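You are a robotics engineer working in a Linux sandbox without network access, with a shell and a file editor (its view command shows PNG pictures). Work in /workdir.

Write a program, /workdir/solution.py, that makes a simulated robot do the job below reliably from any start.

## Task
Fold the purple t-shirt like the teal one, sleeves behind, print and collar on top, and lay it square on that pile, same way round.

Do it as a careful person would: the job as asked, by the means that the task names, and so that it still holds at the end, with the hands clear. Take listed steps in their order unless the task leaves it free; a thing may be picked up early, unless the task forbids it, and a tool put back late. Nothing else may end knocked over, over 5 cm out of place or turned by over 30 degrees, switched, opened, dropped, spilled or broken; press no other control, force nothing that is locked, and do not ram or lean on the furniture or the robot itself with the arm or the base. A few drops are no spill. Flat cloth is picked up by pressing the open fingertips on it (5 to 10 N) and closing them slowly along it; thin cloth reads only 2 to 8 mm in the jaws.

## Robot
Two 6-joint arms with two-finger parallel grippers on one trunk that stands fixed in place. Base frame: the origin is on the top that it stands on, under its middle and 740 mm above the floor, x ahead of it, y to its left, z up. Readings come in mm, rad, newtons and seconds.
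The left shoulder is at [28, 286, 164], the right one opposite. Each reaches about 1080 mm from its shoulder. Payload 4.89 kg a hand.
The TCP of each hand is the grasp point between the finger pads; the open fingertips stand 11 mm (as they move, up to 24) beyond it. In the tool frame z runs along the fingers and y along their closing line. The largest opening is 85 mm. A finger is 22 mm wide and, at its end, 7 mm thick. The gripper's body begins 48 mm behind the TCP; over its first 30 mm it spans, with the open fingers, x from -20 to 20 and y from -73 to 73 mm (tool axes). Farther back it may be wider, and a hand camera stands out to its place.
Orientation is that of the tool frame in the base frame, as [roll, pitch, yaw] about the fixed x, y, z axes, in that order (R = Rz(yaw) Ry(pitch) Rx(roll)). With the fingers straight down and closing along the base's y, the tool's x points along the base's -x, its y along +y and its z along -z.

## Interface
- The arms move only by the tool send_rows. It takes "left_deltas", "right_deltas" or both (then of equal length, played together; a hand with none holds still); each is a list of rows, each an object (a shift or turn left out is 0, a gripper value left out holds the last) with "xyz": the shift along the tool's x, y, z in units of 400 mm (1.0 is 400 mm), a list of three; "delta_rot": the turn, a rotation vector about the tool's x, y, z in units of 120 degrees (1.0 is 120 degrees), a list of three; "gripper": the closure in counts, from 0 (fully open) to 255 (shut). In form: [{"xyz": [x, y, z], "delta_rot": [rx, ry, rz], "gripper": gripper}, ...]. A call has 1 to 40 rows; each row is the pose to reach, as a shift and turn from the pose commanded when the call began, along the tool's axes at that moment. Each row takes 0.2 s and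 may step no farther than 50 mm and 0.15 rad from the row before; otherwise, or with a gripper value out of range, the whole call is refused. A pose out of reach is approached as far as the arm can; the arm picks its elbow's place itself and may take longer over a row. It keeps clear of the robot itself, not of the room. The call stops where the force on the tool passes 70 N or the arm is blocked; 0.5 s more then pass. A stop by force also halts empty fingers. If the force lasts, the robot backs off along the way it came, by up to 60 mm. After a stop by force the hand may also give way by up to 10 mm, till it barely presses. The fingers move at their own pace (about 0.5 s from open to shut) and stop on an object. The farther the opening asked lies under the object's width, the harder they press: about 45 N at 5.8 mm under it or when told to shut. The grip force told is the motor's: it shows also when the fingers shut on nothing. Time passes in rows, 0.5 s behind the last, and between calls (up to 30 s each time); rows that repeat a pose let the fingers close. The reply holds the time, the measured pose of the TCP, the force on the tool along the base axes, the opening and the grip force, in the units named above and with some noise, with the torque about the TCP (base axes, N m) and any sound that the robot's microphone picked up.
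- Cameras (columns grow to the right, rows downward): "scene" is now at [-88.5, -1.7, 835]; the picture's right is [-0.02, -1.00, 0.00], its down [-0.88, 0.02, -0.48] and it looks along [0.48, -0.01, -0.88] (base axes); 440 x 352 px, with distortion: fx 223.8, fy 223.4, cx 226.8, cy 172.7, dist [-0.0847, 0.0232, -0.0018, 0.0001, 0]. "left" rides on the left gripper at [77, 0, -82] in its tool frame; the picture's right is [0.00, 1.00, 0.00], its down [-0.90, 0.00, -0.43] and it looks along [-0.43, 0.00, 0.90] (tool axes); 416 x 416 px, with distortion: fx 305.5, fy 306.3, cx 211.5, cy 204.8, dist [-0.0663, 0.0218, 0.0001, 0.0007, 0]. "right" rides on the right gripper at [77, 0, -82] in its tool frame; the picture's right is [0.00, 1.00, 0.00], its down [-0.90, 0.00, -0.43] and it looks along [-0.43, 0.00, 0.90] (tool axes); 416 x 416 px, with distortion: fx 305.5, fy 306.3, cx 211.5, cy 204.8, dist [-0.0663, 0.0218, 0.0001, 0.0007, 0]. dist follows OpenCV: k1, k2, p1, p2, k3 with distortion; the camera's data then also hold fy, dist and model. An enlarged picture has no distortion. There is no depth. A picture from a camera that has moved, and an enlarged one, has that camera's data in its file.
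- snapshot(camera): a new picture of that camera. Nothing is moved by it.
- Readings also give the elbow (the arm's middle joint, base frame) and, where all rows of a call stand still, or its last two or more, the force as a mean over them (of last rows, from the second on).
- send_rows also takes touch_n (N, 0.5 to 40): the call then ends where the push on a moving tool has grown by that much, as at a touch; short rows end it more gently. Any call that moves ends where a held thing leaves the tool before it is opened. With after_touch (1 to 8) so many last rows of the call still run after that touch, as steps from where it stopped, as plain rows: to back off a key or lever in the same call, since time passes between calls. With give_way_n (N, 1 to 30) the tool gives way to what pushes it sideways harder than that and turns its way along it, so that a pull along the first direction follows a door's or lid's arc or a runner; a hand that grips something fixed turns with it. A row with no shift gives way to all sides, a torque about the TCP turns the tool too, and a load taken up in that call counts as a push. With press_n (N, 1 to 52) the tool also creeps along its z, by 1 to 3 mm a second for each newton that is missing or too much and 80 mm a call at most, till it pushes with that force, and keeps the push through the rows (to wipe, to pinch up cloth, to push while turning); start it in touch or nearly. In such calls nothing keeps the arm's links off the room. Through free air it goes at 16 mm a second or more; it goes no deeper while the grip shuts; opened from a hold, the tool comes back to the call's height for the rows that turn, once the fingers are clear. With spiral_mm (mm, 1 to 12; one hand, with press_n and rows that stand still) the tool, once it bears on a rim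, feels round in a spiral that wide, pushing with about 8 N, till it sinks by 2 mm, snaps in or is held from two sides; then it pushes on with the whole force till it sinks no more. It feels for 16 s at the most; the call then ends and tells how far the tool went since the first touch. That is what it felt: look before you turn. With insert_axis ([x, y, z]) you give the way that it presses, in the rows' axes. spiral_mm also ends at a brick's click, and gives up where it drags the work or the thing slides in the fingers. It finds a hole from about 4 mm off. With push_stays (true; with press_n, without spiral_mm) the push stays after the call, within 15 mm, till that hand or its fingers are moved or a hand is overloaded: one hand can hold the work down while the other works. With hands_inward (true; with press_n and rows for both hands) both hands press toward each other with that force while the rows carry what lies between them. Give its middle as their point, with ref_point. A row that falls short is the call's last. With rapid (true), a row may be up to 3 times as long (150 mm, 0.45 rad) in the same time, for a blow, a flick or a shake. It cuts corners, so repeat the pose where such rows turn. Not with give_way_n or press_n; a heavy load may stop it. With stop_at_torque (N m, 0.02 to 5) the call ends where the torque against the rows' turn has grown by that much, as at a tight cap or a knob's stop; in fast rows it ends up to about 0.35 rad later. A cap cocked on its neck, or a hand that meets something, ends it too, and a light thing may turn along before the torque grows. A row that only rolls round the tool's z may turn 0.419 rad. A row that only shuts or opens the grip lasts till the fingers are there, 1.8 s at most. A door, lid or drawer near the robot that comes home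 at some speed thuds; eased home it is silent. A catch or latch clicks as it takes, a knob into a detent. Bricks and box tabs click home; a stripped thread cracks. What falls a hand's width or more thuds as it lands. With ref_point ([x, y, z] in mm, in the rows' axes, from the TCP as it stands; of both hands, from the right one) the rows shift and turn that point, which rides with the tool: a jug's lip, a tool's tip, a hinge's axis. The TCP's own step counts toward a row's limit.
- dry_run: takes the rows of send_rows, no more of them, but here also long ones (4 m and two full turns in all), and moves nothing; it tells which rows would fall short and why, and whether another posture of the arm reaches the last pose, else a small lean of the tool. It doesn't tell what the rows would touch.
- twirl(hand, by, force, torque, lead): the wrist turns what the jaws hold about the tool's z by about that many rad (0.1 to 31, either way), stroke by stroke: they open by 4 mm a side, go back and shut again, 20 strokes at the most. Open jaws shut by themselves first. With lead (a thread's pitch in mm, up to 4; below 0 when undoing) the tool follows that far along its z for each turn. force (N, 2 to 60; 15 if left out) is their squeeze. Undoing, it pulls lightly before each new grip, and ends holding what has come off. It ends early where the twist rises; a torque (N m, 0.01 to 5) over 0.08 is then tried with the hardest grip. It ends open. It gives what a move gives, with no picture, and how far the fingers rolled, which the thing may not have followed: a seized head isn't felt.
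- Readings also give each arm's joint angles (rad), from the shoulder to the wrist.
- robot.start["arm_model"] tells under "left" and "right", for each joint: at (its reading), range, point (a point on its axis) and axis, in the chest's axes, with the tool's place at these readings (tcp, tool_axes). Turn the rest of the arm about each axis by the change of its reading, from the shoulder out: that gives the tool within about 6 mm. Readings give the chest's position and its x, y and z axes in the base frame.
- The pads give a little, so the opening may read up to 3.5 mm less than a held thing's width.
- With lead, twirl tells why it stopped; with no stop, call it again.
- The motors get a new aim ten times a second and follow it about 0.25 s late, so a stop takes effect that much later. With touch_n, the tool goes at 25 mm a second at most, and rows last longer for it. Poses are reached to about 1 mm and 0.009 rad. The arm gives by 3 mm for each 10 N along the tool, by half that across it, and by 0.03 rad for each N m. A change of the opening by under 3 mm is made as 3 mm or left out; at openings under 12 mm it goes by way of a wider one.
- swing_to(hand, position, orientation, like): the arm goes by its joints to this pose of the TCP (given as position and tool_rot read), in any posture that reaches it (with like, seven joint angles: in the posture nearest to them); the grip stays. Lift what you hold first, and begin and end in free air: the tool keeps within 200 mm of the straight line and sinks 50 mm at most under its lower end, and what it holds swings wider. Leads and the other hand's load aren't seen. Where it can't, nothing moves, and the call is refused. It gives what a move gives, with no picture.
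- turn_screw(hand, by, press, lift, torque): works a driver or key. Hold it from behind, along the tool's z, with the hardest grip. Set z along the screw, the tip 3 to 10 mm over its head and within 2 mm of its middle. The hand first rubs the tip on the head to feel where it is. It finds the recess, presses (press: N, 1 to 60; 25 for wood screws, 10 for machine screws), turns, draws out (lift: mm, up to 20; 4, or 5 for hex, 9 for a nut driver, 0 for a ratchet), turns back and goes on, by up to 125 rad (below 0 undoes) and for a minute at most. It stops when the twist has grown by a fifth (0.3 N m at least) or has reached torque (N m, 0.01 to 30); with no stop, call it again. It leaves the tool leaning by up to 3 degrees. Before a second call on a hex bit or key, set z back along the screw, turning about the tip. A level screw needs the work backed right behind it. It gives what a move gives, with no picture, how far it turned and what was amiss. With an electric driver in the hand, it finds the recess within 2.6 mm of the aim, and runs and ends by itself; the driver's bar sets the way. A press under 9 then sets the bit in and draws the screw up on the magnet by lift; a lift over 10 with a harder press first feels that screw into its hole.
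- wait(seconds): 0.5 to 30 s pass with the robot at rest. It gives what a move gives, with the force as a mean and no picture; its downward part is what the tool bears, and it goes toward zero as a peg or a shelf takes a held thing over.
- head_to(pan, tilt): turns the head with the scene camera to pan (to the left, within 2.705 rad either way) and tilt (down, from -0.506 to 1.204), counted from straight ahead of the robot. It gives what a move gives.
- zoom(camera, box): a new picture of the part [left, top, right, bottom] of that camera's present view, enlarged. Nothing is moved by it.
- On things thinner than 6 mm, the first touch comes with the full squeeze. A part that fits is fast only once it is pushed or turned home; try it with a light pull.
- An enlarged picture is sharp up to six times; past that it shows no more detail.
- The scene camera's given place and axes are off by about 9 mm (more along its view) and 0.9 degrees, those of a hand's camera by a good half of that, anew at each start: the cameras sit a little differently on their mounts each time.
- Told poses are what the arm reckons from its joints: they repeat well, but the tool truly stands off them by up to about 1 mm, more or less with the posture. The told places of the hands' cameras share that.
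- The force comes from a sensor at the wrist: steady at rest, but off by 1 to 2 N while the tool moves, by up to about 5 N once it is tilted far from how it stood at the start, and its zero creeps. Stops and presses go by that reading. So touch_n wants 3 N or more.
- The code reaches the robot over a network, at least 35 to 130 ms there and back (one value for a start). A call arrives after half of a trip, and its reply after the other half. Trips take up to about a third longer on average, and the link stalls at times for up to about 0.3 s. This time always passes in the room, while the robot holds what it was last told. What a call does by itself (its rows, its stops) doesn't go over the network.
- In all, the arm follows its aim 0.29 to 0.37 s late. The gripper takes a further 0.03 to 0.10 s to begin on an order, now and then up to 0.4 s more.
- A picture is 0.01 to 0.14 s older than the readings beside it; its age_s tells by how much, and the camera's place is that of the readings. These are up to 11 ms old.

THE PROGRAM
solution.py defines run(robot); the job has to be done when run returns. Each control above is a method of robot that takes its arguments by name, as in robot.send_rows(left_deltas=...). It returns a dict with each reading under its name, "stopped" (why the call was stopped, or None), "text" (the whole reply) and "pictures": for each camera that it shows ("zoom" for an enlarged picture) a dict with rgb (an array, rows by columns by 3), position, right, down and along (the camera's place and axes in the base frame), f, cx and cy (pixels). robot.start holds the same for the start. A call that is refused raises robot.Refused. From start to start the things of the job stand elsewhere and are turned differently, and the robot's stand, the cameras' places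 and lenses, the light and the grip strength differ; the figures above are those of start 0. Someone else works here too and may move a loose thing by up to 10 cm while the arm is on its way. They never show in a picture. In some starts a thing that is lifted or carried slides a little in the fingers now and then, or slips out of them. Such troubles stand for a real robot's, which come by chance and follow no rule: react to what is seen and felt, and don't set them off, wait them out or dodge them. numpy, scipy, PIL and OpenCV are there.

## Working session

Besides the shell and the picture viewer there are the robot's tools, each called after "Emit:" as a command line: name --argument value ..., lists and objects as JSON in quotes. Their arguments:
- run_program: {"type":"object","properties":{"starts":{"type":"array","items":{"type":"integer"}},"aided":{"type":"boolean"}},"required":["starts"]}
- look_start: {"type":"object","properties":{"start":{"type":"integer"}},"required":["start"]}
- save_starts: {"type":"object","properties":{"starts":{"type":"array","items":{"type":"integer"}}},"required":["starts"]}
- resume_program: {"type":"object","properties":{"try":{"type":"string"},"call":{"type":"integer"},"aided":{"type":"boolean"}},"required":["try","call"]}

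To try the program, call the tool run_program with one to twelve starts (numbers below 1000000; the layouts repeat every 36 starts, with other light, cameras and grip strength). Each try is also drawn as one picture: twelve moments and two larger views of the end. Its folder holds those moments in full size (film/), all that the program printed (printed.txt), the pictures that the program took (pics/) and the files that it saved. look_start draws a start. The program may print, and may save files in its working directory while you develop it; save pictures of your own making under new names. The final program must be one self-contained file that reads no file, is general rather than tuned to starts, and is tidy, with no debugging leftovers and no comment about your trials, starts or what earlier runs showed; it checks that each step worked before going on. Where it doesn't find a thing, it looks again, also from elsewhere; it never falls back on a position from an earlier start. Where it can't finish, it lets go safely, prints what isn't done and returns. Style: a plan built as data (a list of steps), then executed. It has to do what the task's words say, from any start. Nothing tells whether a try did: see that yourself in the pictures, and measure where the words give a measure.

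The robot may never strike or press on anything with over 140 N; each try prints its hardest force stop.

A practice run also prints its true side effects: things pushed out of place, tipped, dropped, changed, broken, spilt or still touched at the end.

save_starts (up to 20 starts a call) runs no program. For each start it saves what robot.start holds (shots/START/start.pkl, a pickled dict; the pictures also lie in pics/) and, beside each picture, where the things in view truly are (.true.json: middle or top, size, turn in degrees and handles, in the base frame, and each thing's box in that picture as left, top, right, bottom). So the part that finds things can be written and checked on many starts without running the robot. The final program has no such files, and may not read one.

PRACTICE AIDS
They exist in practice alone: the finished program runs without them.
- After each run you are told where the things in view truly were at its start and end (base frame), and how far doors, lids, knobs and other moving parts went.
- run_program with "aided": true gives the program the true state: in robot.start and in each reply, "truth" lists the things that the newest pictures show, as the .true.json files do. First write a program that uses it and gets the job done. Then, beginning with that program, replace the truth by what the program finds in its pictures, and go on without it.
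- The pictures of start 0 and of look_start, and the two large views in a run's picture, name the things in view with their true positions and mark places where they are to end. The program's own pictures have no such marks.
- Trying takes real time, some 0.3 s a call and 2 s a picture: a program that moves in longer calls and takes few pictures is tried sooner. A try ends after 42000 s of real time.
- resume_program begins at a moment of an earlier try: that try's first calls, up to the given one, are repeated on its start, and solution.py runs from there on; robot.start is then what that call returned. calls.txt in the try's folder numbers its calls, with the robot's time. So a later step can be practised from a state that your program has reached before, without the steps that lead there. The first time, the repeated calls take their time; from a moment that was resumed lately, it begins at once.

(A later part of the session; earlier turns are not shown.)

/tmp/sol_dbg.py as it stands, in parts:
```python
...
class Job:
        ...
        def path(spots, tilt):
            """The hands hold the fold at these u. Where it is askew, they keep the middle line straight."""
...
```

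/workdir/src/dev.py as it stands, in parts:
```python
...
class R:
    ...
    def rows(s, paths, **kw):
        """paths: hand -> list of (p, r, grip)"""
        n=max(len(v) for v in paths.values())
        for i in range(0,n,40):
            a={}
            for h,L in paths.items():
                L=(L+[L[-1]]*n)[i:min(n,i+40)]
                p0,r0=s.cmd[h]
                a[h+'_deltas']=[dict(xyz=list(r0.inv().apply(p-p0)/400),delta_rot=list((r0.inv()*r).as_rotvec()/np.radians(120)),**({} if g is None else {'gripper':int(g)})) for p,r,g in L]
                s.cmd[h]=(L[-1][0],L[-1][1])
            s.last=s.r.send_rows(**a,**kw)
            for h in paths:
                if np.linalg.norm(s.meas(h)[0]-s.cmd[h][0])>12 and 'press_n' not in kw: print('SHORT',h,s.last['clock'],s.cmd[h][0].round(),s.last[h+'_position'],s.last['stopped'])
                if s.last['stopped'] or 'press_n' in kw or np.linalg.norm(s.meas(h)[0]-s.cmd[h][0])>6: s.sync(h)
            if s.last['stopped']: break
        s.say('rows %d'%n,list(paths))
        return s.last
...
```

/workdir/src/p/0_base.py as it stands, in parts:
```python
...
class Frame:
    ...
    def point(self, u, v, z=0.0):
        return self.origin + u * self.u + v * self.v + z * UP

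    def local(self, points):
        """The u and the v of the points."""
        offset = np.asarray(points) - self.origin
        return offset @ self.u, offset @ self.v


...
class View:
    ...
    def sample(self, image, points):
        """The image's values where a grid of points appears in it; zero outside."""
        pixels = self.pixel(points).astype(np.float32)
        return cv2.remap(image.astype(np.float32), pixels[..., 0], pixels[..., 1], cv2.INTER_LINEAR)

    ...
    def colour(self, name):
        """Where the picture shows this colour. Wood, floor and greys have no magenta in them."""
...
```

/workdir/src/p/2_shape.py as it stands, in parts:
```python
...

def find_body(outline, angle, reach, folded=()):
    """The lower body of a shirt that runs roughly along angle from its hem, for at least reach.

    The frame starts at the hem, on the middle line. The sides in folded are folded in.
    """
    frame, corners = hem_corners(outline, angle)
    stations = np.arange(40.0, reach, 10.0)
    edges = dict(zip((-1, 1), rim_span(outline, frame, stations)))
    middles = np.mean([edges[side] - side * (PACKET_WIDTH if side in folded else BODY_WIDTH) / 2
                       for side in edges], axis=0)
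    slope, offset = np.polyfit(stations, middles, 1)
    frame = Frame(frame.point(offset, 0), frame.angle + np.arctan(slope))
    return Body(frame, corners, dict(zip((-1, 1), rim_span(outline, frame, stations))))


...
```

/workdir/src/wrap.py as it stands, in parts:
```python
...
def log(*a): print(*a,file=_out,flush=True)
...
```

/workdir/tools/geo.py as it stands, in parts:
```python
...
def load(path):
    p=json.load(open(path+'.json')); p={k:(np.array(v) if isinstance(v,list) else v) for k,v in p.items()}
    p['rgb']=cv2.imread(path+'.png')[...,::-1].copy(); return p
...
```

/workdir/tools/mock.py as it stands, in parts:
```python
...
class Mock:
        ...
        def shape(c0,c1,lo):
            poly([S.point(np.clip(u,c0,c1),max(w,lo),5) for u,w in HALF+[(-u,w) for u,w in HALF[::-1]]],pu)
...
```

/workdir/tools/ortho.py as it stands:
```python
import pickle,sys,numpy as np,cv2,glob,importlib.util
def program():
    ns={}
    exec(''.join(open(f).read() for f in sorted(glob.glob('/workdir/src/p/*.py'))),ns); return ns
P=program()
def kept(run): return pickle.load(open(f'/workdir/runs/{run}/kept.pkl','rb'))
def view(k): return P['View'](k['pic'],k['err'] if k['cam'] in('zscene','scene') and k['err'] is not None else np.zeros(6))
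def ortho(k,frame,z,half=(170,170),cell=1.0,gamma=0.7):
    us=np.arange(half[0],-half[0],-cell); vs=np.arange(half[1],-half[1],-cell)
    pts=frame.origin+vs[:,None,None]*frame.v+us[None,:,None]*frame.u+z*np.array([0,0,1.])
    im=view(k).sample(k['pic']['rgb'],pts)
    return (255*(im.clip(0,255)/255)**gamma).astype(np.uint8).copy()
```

View /workdir/view/b.png

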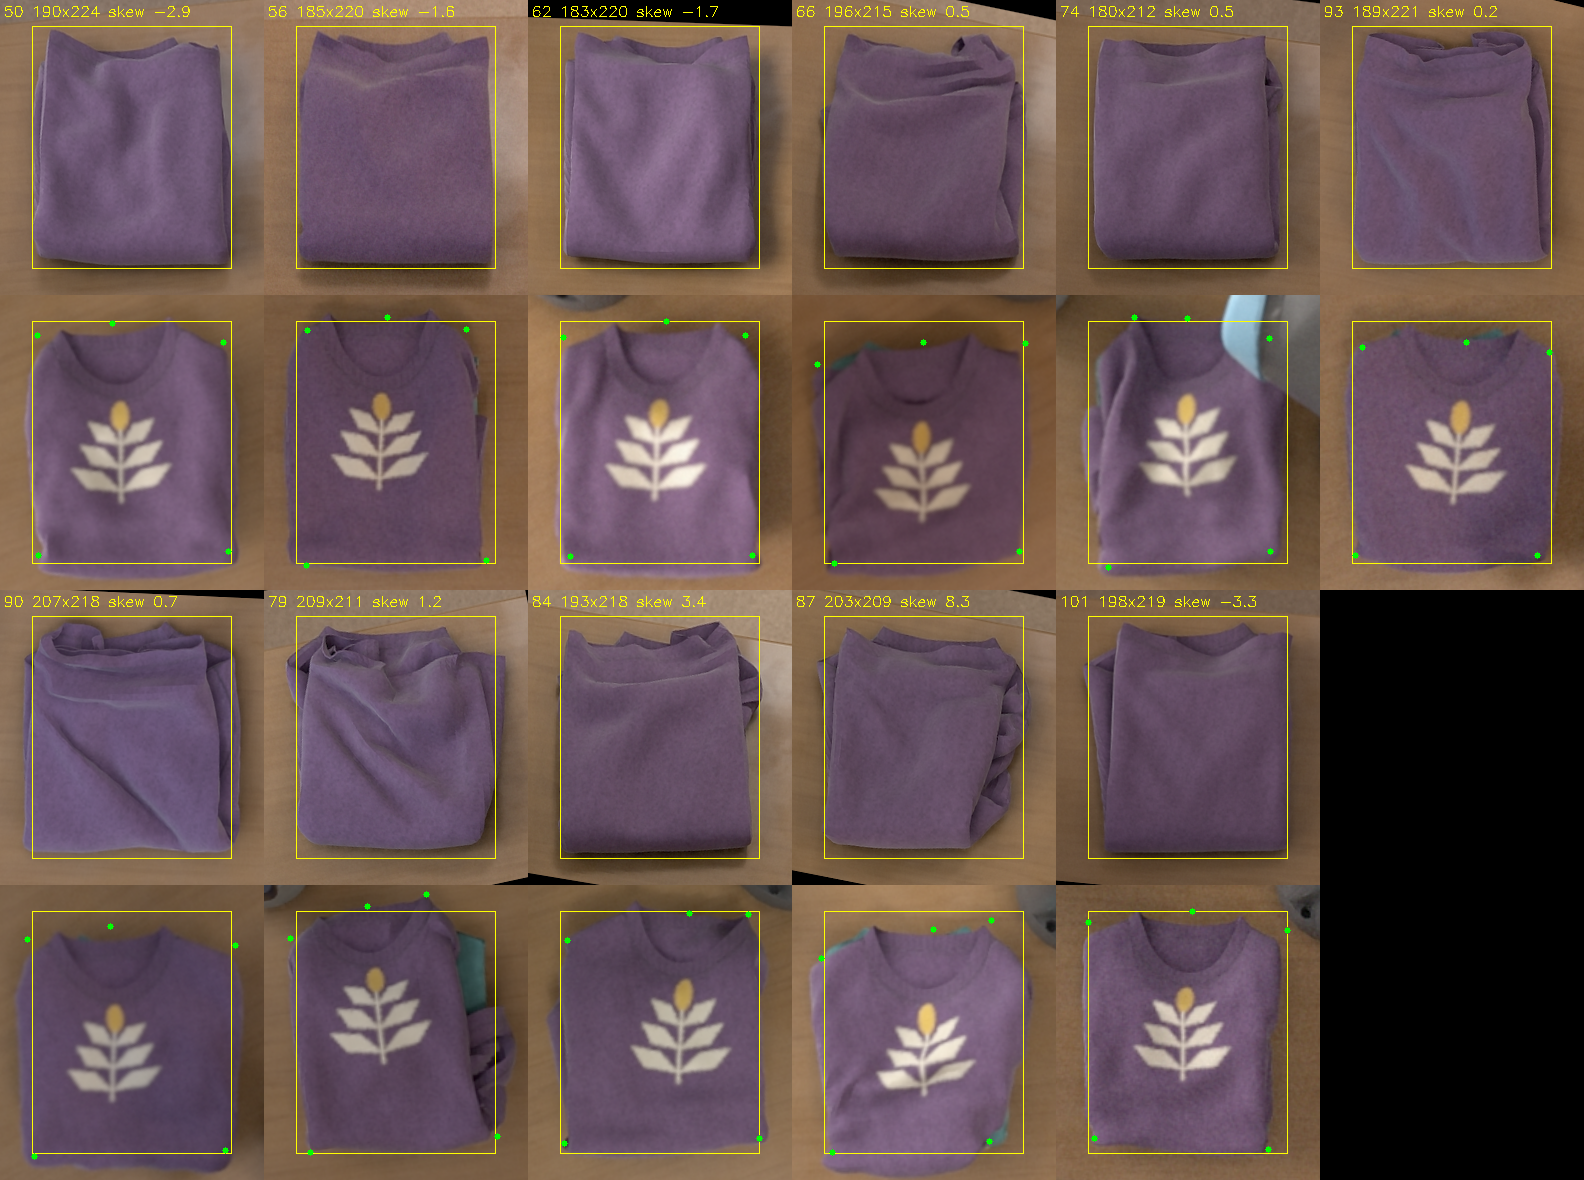

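```bash
cd /workdir && for n in 50 56 62 66 74 93 90 79 84 87 101; do echo $n $(grep "^site" runs/028_start$n/log.txt | tail -1) $(grep COLLAR runs/028_start$n/log.txt) $(grep WAYS runs/028_start$n/log.txt | tail -1 | sed 's/np.float64//g'); done
```

```text
50 site 602.0 [314. 313. 0.] 2.83 [152. -64. 0.] 0.0 WAYS [('l', (66, 0, 0.6, 0.6), [-0.1, 1.0], [0.0, 0.0], (-0.7)), ('r', (66, 0, 0.6, 0.6), [0.1, -1.0], [0.0, 0.0], (-0.5))]
56 site 600.0 [419. 304. 0.] 3.14 [152. -72. 0.] 0.0 WAYS [('l', (66, 0, 0.6, 0.6), [0.0, 1.0], [0.0, 0.0], (-0.6)), ('r', (66, 0, 0.3, 0.3), [-0.0, -1.0], [0.0, 0.0], (-0.1))]
62 site 498.0 [299. 379. 0.] 2.65 [ 96. -32. 0.] 0.0 COLLAR 399 401 x 480.0 edge 498.0 WAYS [('l', (66, 0, 0.6, 0.6), [0.0, 1.0], [0.0, 0.0], (-0.7)), ('r', (66, 0, 0.9, 0.6), [-0.0, -1.0], [0.0, 0.0], (-0.6))]
66 site 498.0 [208. 208. 0.] 2.66 [ 88. -56. 0.] -0.21 COLLAR 396 379 x 461.0 edge 498.0 WAYS [('l', (66, 0, 1.2, 0.6), [0.2, 1.0], [0.0, 0.0], (-0.2)), ('r', (66, 0, 0.6, 0.6), [-0.2, -1.0], [0.0, 0.0], (-0.7))]
74 site 448.0 [125. 215. 0.] -2.82 [ 88. -56. 0.] -0.14 COLLAR 347 357 x 438.0 edge 448.0 WAYS [('l', (66, 0.9, 0.6, 0.6), [0.1, 1.0], [0.01, 0.13], (1.2)), ('r', (66, 0.45, 1.2, 0.6), [-0.1, -1.0], [0.01, 0.13], (0.9))]
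93 site 646.0 [ 246. -229. 0.] -0.27 [592. 80. 0.] 2.93 WAYS [('l', (66, 0, 0.6, 0.6), [0.2, 0.9], [-0.06, -0.25], (0.7)), ('r', (66, 0, 0.3, 0.3), [-0.2, -0.9], [-0.06, -0.25], (0.9))]
90 site 646.0 [ 263. -272. 0.] -0.53 [592. 88. 0.] 3.0 WAYS [('l', (66, 0, 0.6, 0.6), [0.1, 1.0], [-0.01, -0.13], (0.1)), ('r', (66, 0, 0.3, 0.3), [-0.1, -1.0], [-0.01, -0.26], (1.0))]
79 site 448.0 [199. 119. 0.] 3.04 [ 120. -136. 0.] 0.0 COLLAR 315 322 x 435.0 edge 448.0 WAYS [('l', (66, 0, 0.6, 0.6), [-0.2, 1.0], [0.0, 0.0], (-0.8)), ('r', (66, 0, 0.6, 0.6), [0.2, -1.0], [0.0, 0.0], (-0.4))]
84 site 448.0 [208. 219. 0.] 2.84 [ 88. -56. 0.] -0.14 COLLAR 351 360 x 438.0 edge 448.0 WAYS [('l', (66, 0.45, 0.9, 0.6), [0.1, 1.0], [0.0, 0.0], (0.3)), ('r', (66, 0.45, 0.6, 0.6), [-0.1, -1.0], [0.0, 0.0], (-0.1))]
87 site 400.0 [210. 234. 0.] 3.11 [ 88. -56. 0.] -0.14 COLLAR 302 295 x 374.0 edge 400.0 WAYS [('l', (66, 0.9, 0.9, 0.6), [0.1, 1.0], [0.0, 0.0], (0.8)), ('r', (66, 0.45, 1.2, 0.6), [-0.1, -1.0], [0.0, 0.0], (0.3))]
101 site 398.0 [241. 243. 0.] -3.13 [ 88. -56. 0.] -0.14 COLLAR 284 281 x 376.0 edge 398.0 WAYS [('l', (66, 0.9, 0.6, 0.6), [0.1, 1.0], [0.0, 0.0], (0.6)), ('r', (66, 0.45, 0.9, 0.6), [-0.1, -1.0], [0.0, 0.0], (-0.0))]
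```

```bash
cd /workdir && cat > tools/st.py <<'E'
import sys,pickle,numpy as np,cv2
# st.py RUN:N,... tags W cols : the last close scene picture of each tag
tags=sys.argv[2].split(','); W=int(sys.argv[3]); cols=int(sys.argv[4]); ims=[]
for rn in sys.argv[1].split(','):
    r,n=rn.split(':'); K=pickle.load(open(f'/workdir/runs/{r}_start{n}/kept.pkl','rb'))
    for tag in tags:
        L=[k for k in K if k['tag']==tag.rstrip('-')]
        c=np.zeros((int(W*.85),W,3),np.uint8)
        if L:
            e=L[-2 if tag.endswith('-') and len(L)>1 else -1]
            im=(255*(e['pic']['rgb'][...,::-1]/255.)**0.7).astype(np.uint8); s=min(W/im.shape[1],W*.85/im.shape[0]); im=cv2.resize(im,None,fx=s,fy=s,interpolation=cv2.INTER_AREA)
            c[:im.shape[0],:im.shape[1]]=im[:c.shape[0],:W]; cv2.putText(c,f"{n} {tag} t{e['t']:.0f}",(4,14),0,0.5,(0,255,255),1)
        ims.append(c)
while len(ims)%cols: ims.append(ims[0]*0)
cv2.imwrite('/workdir/view/b.png',np.vstack([np.hstack(ims[i:i+cols]) for i in range(0,len(ims),cols)]))
E
python3 tools/st.py 028:79,028:87,028:84,028:74,028:66 check_spread,check_left,check_strip,fold_hem,check_packet 360 5; for n in 79 87; do grep "^fold\|WAYS\|^stack" runs/028_start$n/log.txt | tail -28 | sed 's/np.float64//g; s/send_rows//' | cut -c1-170; done
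```

```text
WAYS [('l', 0.4, [0.1, 1.0], [0.0, 0.0], (-0.3)), ('r', 0.0, [-0.1, -1.0], [0.0, 0.0], (-0.5))]
fold_left  13  t 86.6 real 642  l[130, -15, 70] w32.0 r[412, 35, 68] w32.0
fold_left  3  t 89.0 real 654  l[131, -15, 27] w32.0 r[413, 35, 27] w32.0
fold_left  6 P t 92.1 real 703  l[131, -16, 27] w2.5 r[413, 35, 27] w4.0
WAYS [('l', (0.25, 15), [-1.0, 0.0], [0.0, 0.0], (0.4)), ('r', (0.5, 15), [-1.0, 0.0], [0.0, 0.0], (-0.5))]
fold_left  8  t 94.4 real 737  l[129, -80, 34] w2.5 r[401, -156, 38] w4.0
fold_left  4  t 96.2 real 754  l[129, -94, 118] w24.5 r[399, -183, 122] w24.0
fold_right  17  t 106.7 real 772  l[415, -343, 68] w32.5 r[170, -278, 71] w32.0
fold_right  3  t 109.0 real 780  l[415, -343, 26] w32.5 r[170, -278, 29] w32.0
fold_right  6 P t 112.5 real 821  l[416, -342, 26] w2.8 r[170, -277, 28] w2.0
WAYS [('l', (0.5, 15), [-1.0, -0.0], [0.0, 0.0], (-0.3)), ('r', (0.5, 45), [1.0, 0.0], [-0.26, -0.01], (5.1))]
fold_right  10  t 115.2 real 855  l[400, -86, 45] w2.8 r[164, -161, 33] w2.0
fold_right  4  t 116.9 real 870  l[398, -60, 128] w24.0 r[164, -135, 117] w24.0
fold_hem  14  t 125.1 real 877  l[123, -81, 72] w40.0 r[135, -209, 74] w40.0
fold_hem  3  t 127.5 real 894  l[123, -82, 30] w40.0 r[133, -210, 32] w40.0
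fold_hem  6 P t 135.4 real 1016  l[124, -81, 31] w2.0 r[134, -210, 28] w4.0
WAYS [('l', (0.5, 10), [-0.1, 1.0], [0.0, 0.0], (-0.8)), ('r', (0.5, 20), [0.1, -1.0], [0.01, -0.13], (0.2))]
fold_hem  18  t 139.7 real 1077  l[330, -70, 105] w2.0 r[346, -198, 108] w4.0
fold_hem  5  t 141.7 real 1107  l[408, -66, 47] w2.0 r[423, -193, 44] w4.0
fold_hem  4  t 143.4 real 1126  l[434, -65, 131] w24.0 r[450, -192, 128] w24.0
stack  12  t 149.9 real 1133  l[232, -99, 78] w46.0 r[250, -230, 78] w46.0
stack  3  t 152.2 real 1153  l[232, -99, 36] w46.0 r[251, -230, 36] w46.0
stack  6 P t 160.7 real 1341  l[233, -100, 33] w8.8 r[251, -230, 33] w7.5
WAYS [('l', (66, 0, 0.6, 0.6), [-0.2, 1.0], [0.0, 0.0], (-0.8)), ('r', (66, 0, 0.6, 0.6), [0.2, -1.0], [0.0, 0.0], (-0.4))]
stack  9  t 163.2 real 1388  l[322, -78, 337] w8.0 r[353, -207, 346] w6.0
stack  13  t 166.8 real 1445  l[73, 193, 327] w8.0 r[60, 62, 341] w6.0
stack  16  t 170.7 real 1507  l[304, 167, 81] w8.0 r[299, 35, 80] w6.0
stack  4  t 172.4 real 1529  l[334, 164, 165] w28.0 r[331, 32, 164] w28.0
WAYS [('l', 0.0, [-0.0, 1.0], [0.0, 0.0], (-0.7)), ('r', 0.0, [0.0, -1.0], [0.0, 0.0], (-0.4))]
fold_left  12  t 99.2 real 855  l[134, 84, 71] w31.7 r[380, 80, 70] w31.7
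fold_left  3  t 101.7 real 869  l[134, 84, 29] w31.7 r[381, 80, 28] w32.0
fold_left  6 P t 109.2 real 1002  l[135, 82, 27] w8.9 r[382, 79, 27] w4.0
WAYS [('l', (0.5, 15), [-1.0, 0.1], [0.0, 0.0], (-0.3)), ('r', (0.5, 15), [-1.0, 0.1], [0.0, 0.0], (-0.3))]
fold_left  8  t 111.6 real 1043  l[118, -34, 34] w3.3 r[346, -107, 39] w4.0
fold_left  4  t 113.6 real 1063  l[115, -61, 117] w24.4 r[341, -133, 122] w24.1
fold_right  16  t 122.0 real 1073  l[359, -276, 69] w32.3 r[83, -193, 72] w32.0
fold_right  3  t 124.5 real 1082  l[359, -276, 27] w32.3 r[80, -195, 29] w32.0
fold_right  6 P t 127.3 real 1112  l[360, -276, 26] w3.6 r[80, -195, 28] w2.6
WAYS [('l', (0.5, 15), [-1.0, 0.1], [0.0, 0.0], (-0.4)), ('r', (0.5, 15), [1.0, -0.1], [0.0, 0.0], (1.4))]
fold_right  8  t 129.7 real 1144  l[380, -74, 44] w3.3 r[96, -80, 34] w2.6
fold_right  4  t 131.5 real 1166  l[383, -47, 128] w24.4 r[100, -54, 117] w23.8
fold_hem  14  t 139.8 real 1175  l[105, 6, 73] w40.3 r[77, -124, 74] w40.9
fold_hem  3  t 142.3 real 1187  l[105, 5, 32] w40.3 r[78, -125, 31] w40.9
fold_hem  6 P t 151.1 real 1382  l[105, 5, 29] w3.6 r[79, -124, 28] w2.3
WAYS [('l', (0.5, 10), [0.1, 1.0], [0.0, 0.0], (-0.8)), ('r', (0.5, 10), [-0.1, -1.0], [0.0, 0.0], (-0.8))]
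fold_hem  18  t 155.5 real 1442  l[294, -16, 107] w2.6 r[278, -149, 106] w2.3
fold_hem  5  t 157.5 real 1471  l[358, -23, 45] w2.6 r[344, -155, 47] w2.3
fold_hem  4  t 159.3 real 1490  l[385, -26, 128] w23.8 r[369, -158, 131] w24.4
stack  11  t 166.8 real 1498  l[194, -6, 76] w45.5 r[167, -136, 78] w46.5
stack  3  t 169.2 real 1519  l[194, -6, 34] w45.5 r[168, -135, 36] w46.5
stack  6 P t 177.4 real 1661  l[195, -6, 30] w4.0 r[168, -136, 33] w7.9
WAYS [('l', (66, 0.9, 0.9, 0.6), [0.1, 1.0], [0.0, 0.0], (0.8)), ('r', (66, 0.45, 1.2, 0.6), [-0.1, -1.0], [0.0, 0.0], (0.3))]
stack  9  t 180.0 real 1692  l[289, -22, 338] w3.3 r[269, -149, 345] w7.6
stack  13  t 184.8 real 1751  l[83, 290, 330] w2.3 r[96, 163, 331] w7.3
stack  20  t 189.6 real 1818  l[310, 299, 82] w2.3 r[318, 166, 80] w7.3
stack  4  t 191.3 real 1836  l[341, 298, 165] w28.4 r[348, 165, 163] w28.1
```

View /workdir/view/b.png

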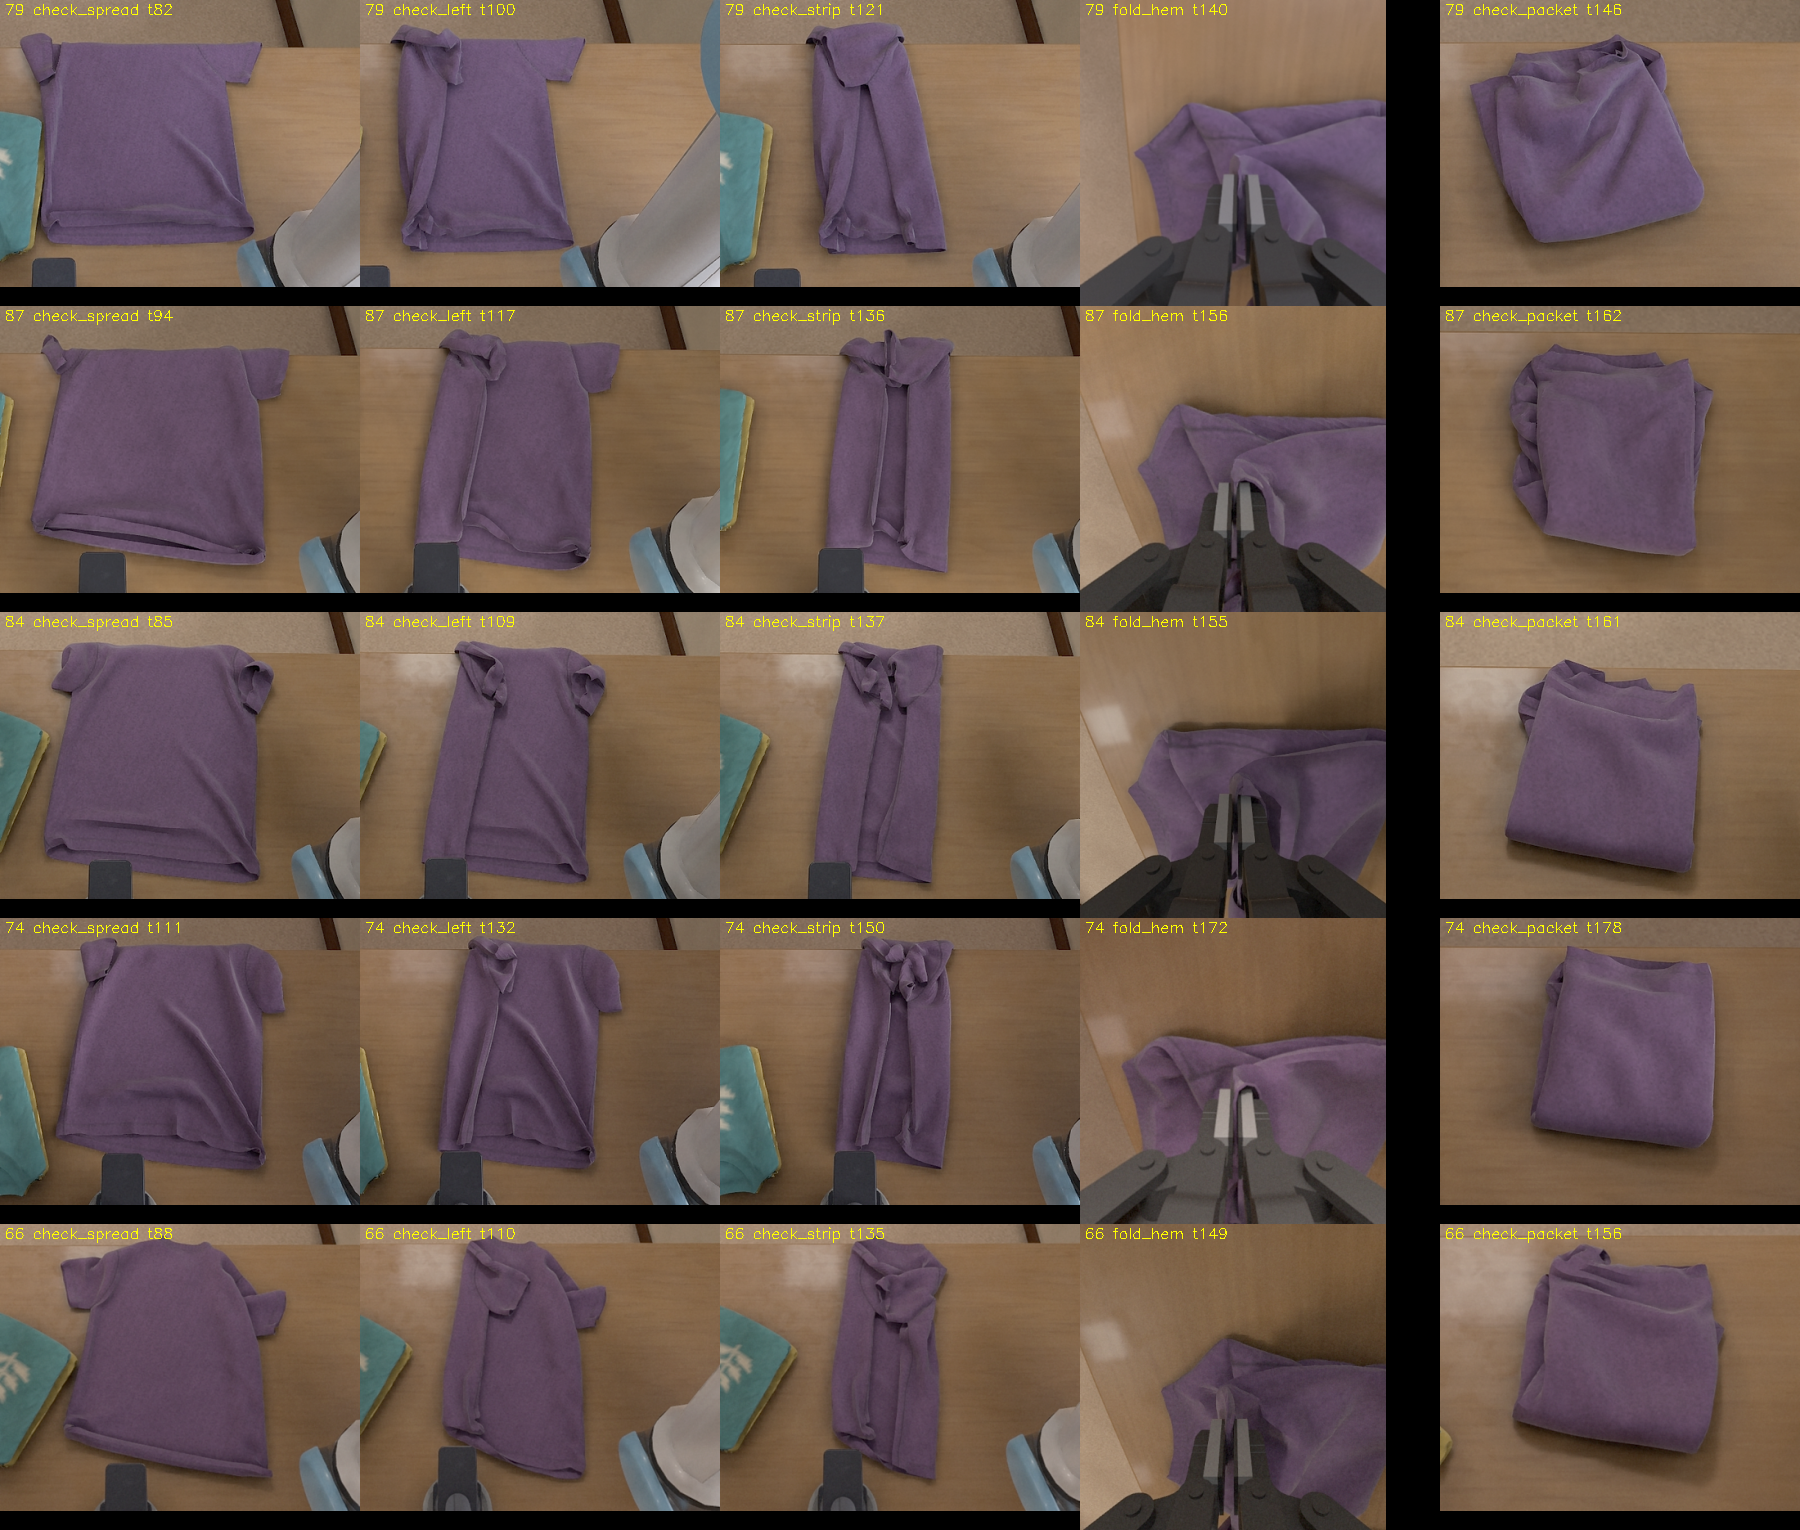

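```bash
cd /workdir && cat > tools/grade.py <<'E'
import sys; sys.path.insert(0,'/workdir/tools')
from ortho import *
import glob,os
for d in sorted(sum([glob.glob(f'/workdir/runs/{r}_start*') for r in sys.argv[1].split(',')],[])):
    name=d.split('/')[-1]
    if not os.path.exists(d+'/kept.pkl'): continue
    K=kept(name); L=[k for k in K if k['tag']=='top']
    if not L: continue
    k=L[-1]; T=[t for kk in K for nm,t in kk['things'].items() if 'teal' in nm][-1]; F=P['Frame'](np.array(T['centre']),np.radians(T['yaw']+90))
    v=view(k); o=P['Outline'](v,v.colour('purple'),57,'s'); u,w=F.local(o.rim)
    st=np.arange(-85,66,5.)
    try: lo,hi=P['rim_span'](o,F,st)
    except Exception as e: print(name,e); continue
    m=P['print_mask'](v,o.middle); pts=(o.GRID+0)[v.sample(m,o.GRID+np.array([0,0,75.]))>0.5]; pu,pv=F.local(pts)
    t=k['truth']; n=F.local(np.array(t['neck']))
    top=pv>np.percentile(pv,92)
    print(f"{name:13s} L {np.median(hi):4.0f} max {u.max():4.0f} min {hi.min():4.0f} | R {-np.median(lo):4.0f} max {-u.min():4.0f} min {-lo.max():4.0f} | w {np.median(hi-lo):4.0f} {np.ptp(u):4.0f} | v {w.min():5.0f} {w.max():4.0f} | out {u.max()-np.median(hi):3.0f} {np.median(lo)-u.min():3.0f} | print {pu.mean():4.0f} {pv.mean():4.0f} bud {pu[top].mean():4.0f} | neck {n[0]:4.0f} {n[1]:4.0f} z {t['top_z']:.0f} fill {o.area/np.ptp(u)/np.ptp(w):.2f}")
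E
python3 tools/grade.py 025,026,027,028
```

```text
025_start12   L  103 max  115 min   95 | R   90 max   95 min   88 | w  193  210 | v  -122  116 | out  12   5 | print   -5  -11 bud   -6 | neck  -14  111 z 84 fill 0.86
025_start13   L   96 max  108 min   89 | R   97 max   99 min   92 | w  192  206 | v  -115  133 | out  12   2 | print   -3    8 bud   -5 | neck   -3  122 z 82 fill 0.87
025_start15   L   92 max  100 min   85 | R   91 max   94 min   89 | w  182  194 | v  -113  131 | out   8   3 | print   -8    6 bud   -7 | neck   -5  123 z 88 fill 0.88
025_start16   L   97 max  100 min   89 | R  101 max  103 min   89 | w  197  203 | v  -124  114 | out   3   2 | print   -1  -10 bud   -4 | neck   -7  109 z 82 fill 0.88
025_start2    L   96 max  104 min   89 | R   84 max   95 min   77 | w  181  200 | v  -117  110 | out   8  11 | print   -1  -17 bud   -0 | neck  -10  101 z 89 fill 0.82
025_start21   L  101 max  106 min   87 | R  103 max  107 min   97 | w  204  212 | v  -111  122 | out   5   4 | print  -16   -2 bud  -19 | neck  -32  110 z 91 fill 0.85
025_start33   L   99 max  107 min   90 | R   93 max   95 min   88 | w  192  202 | v  -112  129 | out   8   2 | print    2    6 bud    2 | neck  -13  122 z 80 fill 0.88
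025_start35   L   90 max  100 min   83 | R  101 max  104 min   86 | w  192  204 | v  -130  124 | out   9   4 | print   -4   -1 bud   -7 | neck  -22  119 z 88 fill 0.84
025_start6    L   94 max  100 min   91 | R  104 max  111 min   94 | w  199  212 | v  -118  118 | out   6   7 | print   -9   -5 bud  -11 | neck  -17  106 z 81 fill 0.86
025_start7    L   97 max  105 min   91 | R   99 max  105 min   96 | w  196  210 | v  -125  110 | out   8   6 | print  -11  -10 bud  -13 | neck   -8  108 z 83 fill 0.86
026_start10   L   97 max   99 min   95 | R   97 max  102 min   93 | w  194  201 | v  -120  119 | out   2   6 | print    7   -2 bud    5 | neck   -2  112 z 82 fill 0.89
026_start11   L  104 max  109 min   93 | R   94 max   97 min   88 | w  198  206 | v  -118  109 | out   5   3 | print   -4  -17 bud   -6 | neck  -12   90 z 81 fill 0.87
026_start17   L   98 max  102 min   81 | R  106 max  109 min   99 | w  204  211 | v  -117  127 | out   4   3 | print  -12    2 bud  -14 | neck  -18  120 z 80 fill 0.86
026_start18   L  117 max  128 min  101 | R   97 max  105 min   76 | w  212  233 | v  -126   96 | out  11   9 | print   19  -36 bud   12 | neck   16   81 z 84 fill 0.82
026_start21   L   94 max   96 min   90 | R  101 max  104 min   89 | w  194  200 | v  -116  101 | out   2   4 | print   -5  -26 bud   -6 | neck    0   87 z 82 fill 0.87
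026_start22   L  102 max  105 min   94 | R   87 max   90 min   81 | w  187  195 | v  -121  120 | out   3   3 | print    6   -6 bud    5 | neck    4  116 z 81 fill 0.89
026_start23   L   93 max  100 min   85 | R  101 max  102 min   97 | w  194  203 | v  -117  113 | out   7   1 | print   -3  -16 bud   -5 | neck   -3  103 z 79 fill 0.88
026_start28   L  100 max  103 min   97 | R  101 max  106 min   99 | w  200  209 | v  -121  124 | out   4   4 | print   -7   -1 bud  -11 | neck  -16  115 z 82 fill 0.89
026_start29   L  102 max  110 min   91 | R   83 max   98 min   81 | w  183  207 | v  -114  119 | out   8  15 | print    7   -2 bud    6 | neck   -2  103 z 85 fill 0.85
026_start4    L  107 max  110 min   97 | R   88 max   92 min   83 | w  194  202 | v  -126  114 | out   3   4 | print   14  -20 bud   14 | neck   16  101 z 81 fill 0.87
026_start8    L  100 max  102 min   95 | R  103 max  114 min   94 | w  204  216 | v  -114  117 | out   3  10 | print   11   -8 bud   11 | neck    6  107 z 81 fill 0.86
027_start18   L  104 max  107 min   97 | R   96 max  105 min   84 | w  200  212 | v  -120  101 | out   3   9 | print   10  -27 bud    8 | neck   -3   90 z 80 fill 0.86
027_start19   L   92 max   95 min   83 | R   97 max   98 min   95 | w  188  193 | v  -116  125 | out   3   1 | print    5   -1 bud    5 | neck   17  115 z 84 fill 0.88
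027_start36   L  102 max  108 min   94 | R   95 max  100 min   92 | w  196  208 | v  -119  129 | out   6   5 | print   -1    6 bud   -3 | neck   -8  119 z 82 fill 0.88
027_start37   L   91 max   94 min   84 | R   98 max  103 min   96 | w  190  197 | v  -118  124 | out   2   5 | print   -5   -3 bud   -6 | neck    6  114 z 81 fill 0.87
027_start39   L  103 max  107 min  101 | R   83 max   85 min   80 | w  186  192 | v  -119  125 | out   4   2 | print   15    1 bud   12 | neck   -5  114 z 80 fill 0.91
027_start41   L   93 max   96 min   90 | R   96 max   98 min   85 | w  189  194 | v  -119  124 | out   3   2 | print   -7    2 bud  -11 | neck  -19  119 z 82 fill 0.89
027_start45   L  100 max  102 min   94 | R   90 max   94 min   84 | w  189  196 | v  -113  116 | out   2   4 | print   -1   -8 bud   -1 | neck   -6   98 z 79 fill 0.90
027_start60   L   85 max   91 min   78 | R   97 max  107 min   92 | w  181  198 | v  -117  118 | out   5  10 | print   -8   -4 bud   -8 | neck  -10  109 z 83 fill 0.85
027_start61   L  106 max  117 min  100 | R   91 max   93 min   86 | w  196  209 | v  -123  128 | out  11   1 | print   11    6 bud   11 | neck    7  119 z 85 fill 0.86
027_start63   L   97 max  110 min   91 | R   92 max   94 min   89 | w  188  204 | v  -107  123 | out  13   2 | print   11   -1 bud    8 | neck   -4  106 z 85 fill 0.85
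027_start67   L   93 max   95 min   91 | R   99 max  103 min   94 | w  190  198 | v  -108  129 | out   3   4 | print   -5    5 bud   -7 | neck   -8  113 z 78 fill 0.90
027_start70   L   88 max   93 min   84 | R  100 max  102 min   97 | w  188  195 | v  -111  123 | out   5   2 | print   -7    2 bud   -7 | neck   -8  103 z 81 fill 0.87
028_start101  L   99 max  101 min   97 | R   80 max   89 min   78 | w  179  190 | v  -118  116 | out   2   8 | print    4   -4 bud    6 | neck   -4  115 z 91 fill 0.88
028_start50   L   99 max  102 min   90 | R  100 max  101 min   94 | w  198  203 | v  -130  118 | out   3   2 | print    9  -12 bud    9 | neck   19  113 z 82 fill 0.88
028_start56   L  104 max  107 min  101 | R   81 max   86 min   72 | w  185  193 | v  -124  126 | out   3   5 | print   15   -6 bud   18 | neck    8  119 z 86 fill 0.89
028_start62   L   98 max  100 min   95 | R   94 max   96 min   92 | w  192  197 | v  -129  114 | out   2   3 | print    2  -10 bud    2 | neck   -7  115 z 83 fill 0.92
028_start66   L  101 max  106 min   95 | R   99 max  101 min   92 | w  201  207 | v  -127  102 | out   5   2 | print    1  -35 bud   -1 | neck    0   95 z 79 fill 0.86
028_start74   L   94 max  101 min   82 | R   92 max   95 min   64 | w  185  196 | v  -127  119 | out   7   4 | print    0   -5 bud   -2 | neck    1  118 z 83 fill 0.82
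028_start79   L   97 max  102 min   86 | R  104 max  114 min   56 | w  196  216 | v  -115  129 | out   5  10 | print   15   12 bud   14 | neck   27  119 z 83 fill 0.78
028_start84   L   96 max  107 min   90 | R   99 max  102 min   95 | w  196  210 | v  -118  124 | out  11   4 | print  -20   -4 bud  -21 | neck  -28  113 z 84 fill 0.85
028_start87   L  104 max  108 min   92 | R   97 max  103 min   75 | w  200  211 | v  -137  101 | out   4   6 | print   -1  -19 bud   -5 | neck   -9   98 z 94 fill 0.82
028_start90   L  107 max  111 min  102 | R  103 max  106 min  100 | w  210  217 | v  -133  101 | out   4   3 | print   16  -22 bud   17 | neck   21  101 z 84 fill 0.88
028_start93   L   99 max  102 min   92 | R  102 max  105 min   96 | w  201  207 | v  -125  112 | out   3   3 | print   -4  -14 bud   -3 | neck  -14   95 z 86 fill 0.88
```

View /workdir/runs/028_start68/film.png

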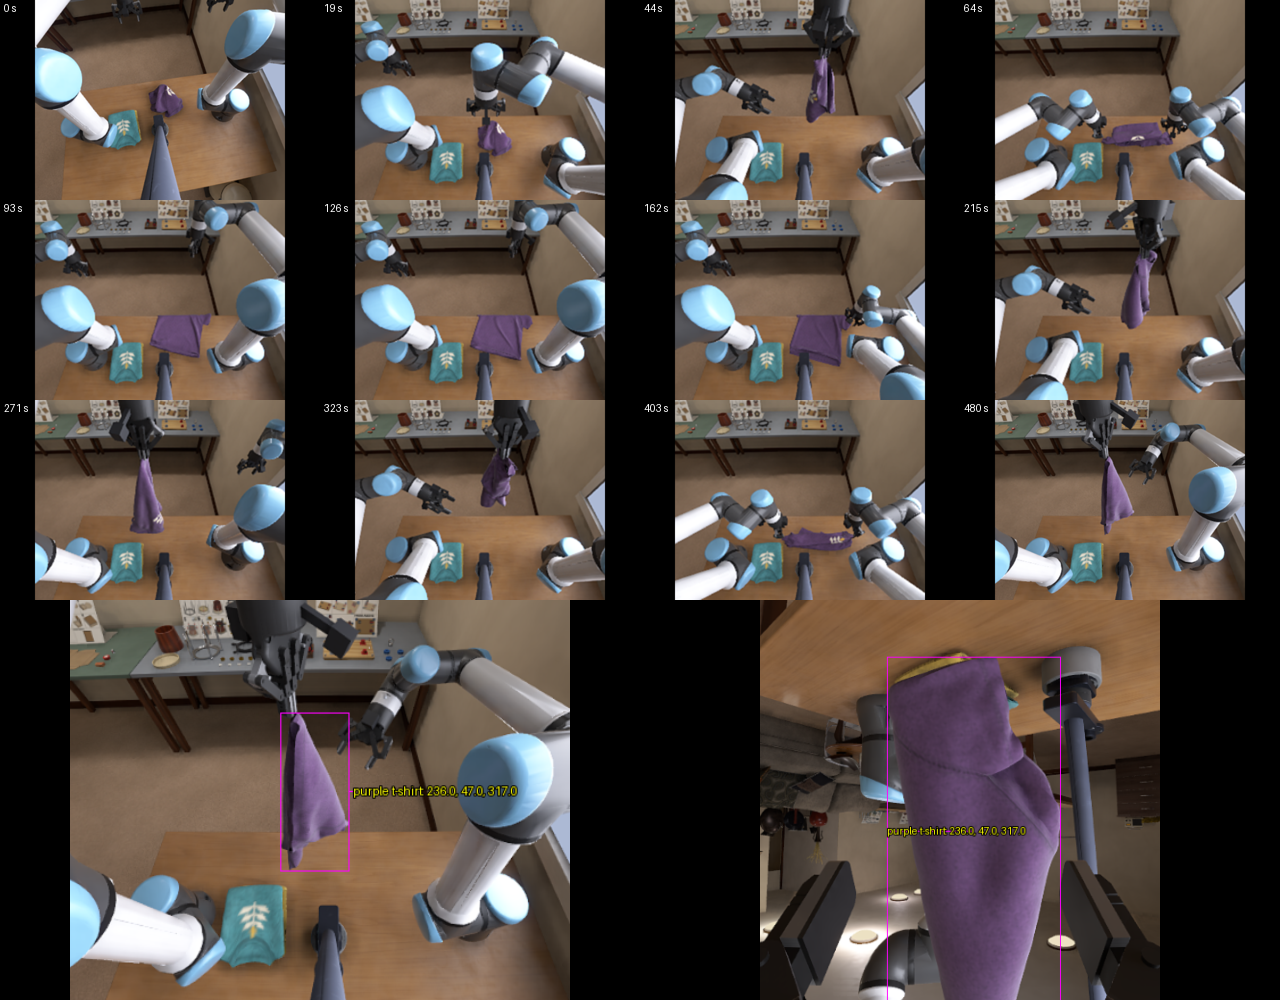

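```bash
cd /workdir && python3 - <<'E'
import sys; sys.path.insert(0,'/workdir/tools')
from ortho import *
ims=[]
for name in ('028_start79','028_start87','028_start84','028_start74','028_start66','028_start101','025_start15','026_start29','025_start7','025_start12'):
    K=kept(name); log=open(f'/workdir/runs/{name}/log.txt').read()
    sl=[l for l in log.split('\n') if l.startswith('site')][-1]; ang=float(sl.split()[-1]); edge=float(sl.split()[1])
    k=[k for k in K if k['tag']=='check_strip'][-1]; v=view(k); o=P['Outline'](v,v.colour('purple'),8,'s'); f=P['find_body'](o,ang,250,folded=[1,-1]).frame
    col=float([l for l in log.split('\n') if l.startswith('COLLAR')][-1].split()[2])
    F=P['Frame'](f.point(0,col-100),f.angle)
    L=[k for k in K if k['tag']=='fold_hem'][-2:]
    a,b=[ortho(k,F,6,half=(150,150),cell=0.85) for k in L]; w=a.shape[1]//2
    im=np.hstack([a[:,:w],b[:,w:]]).copy()
    for u in (-94,94): cv2.line(im,(int(w-u/0.85),0),(int(w-u/0.85),im.shape[0]),(255,255,0),1)
    cv2.putText(im,name,(4,14),0,0.5,(255,255,0),1); ims.append(im)
cv2.imwrite('/workdir/view/b.png',np.vstack([np.hstack(ims[i:i+5]) for i in range(0,10,5)])[...,::-1])
E
```

```text
(no output)
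```

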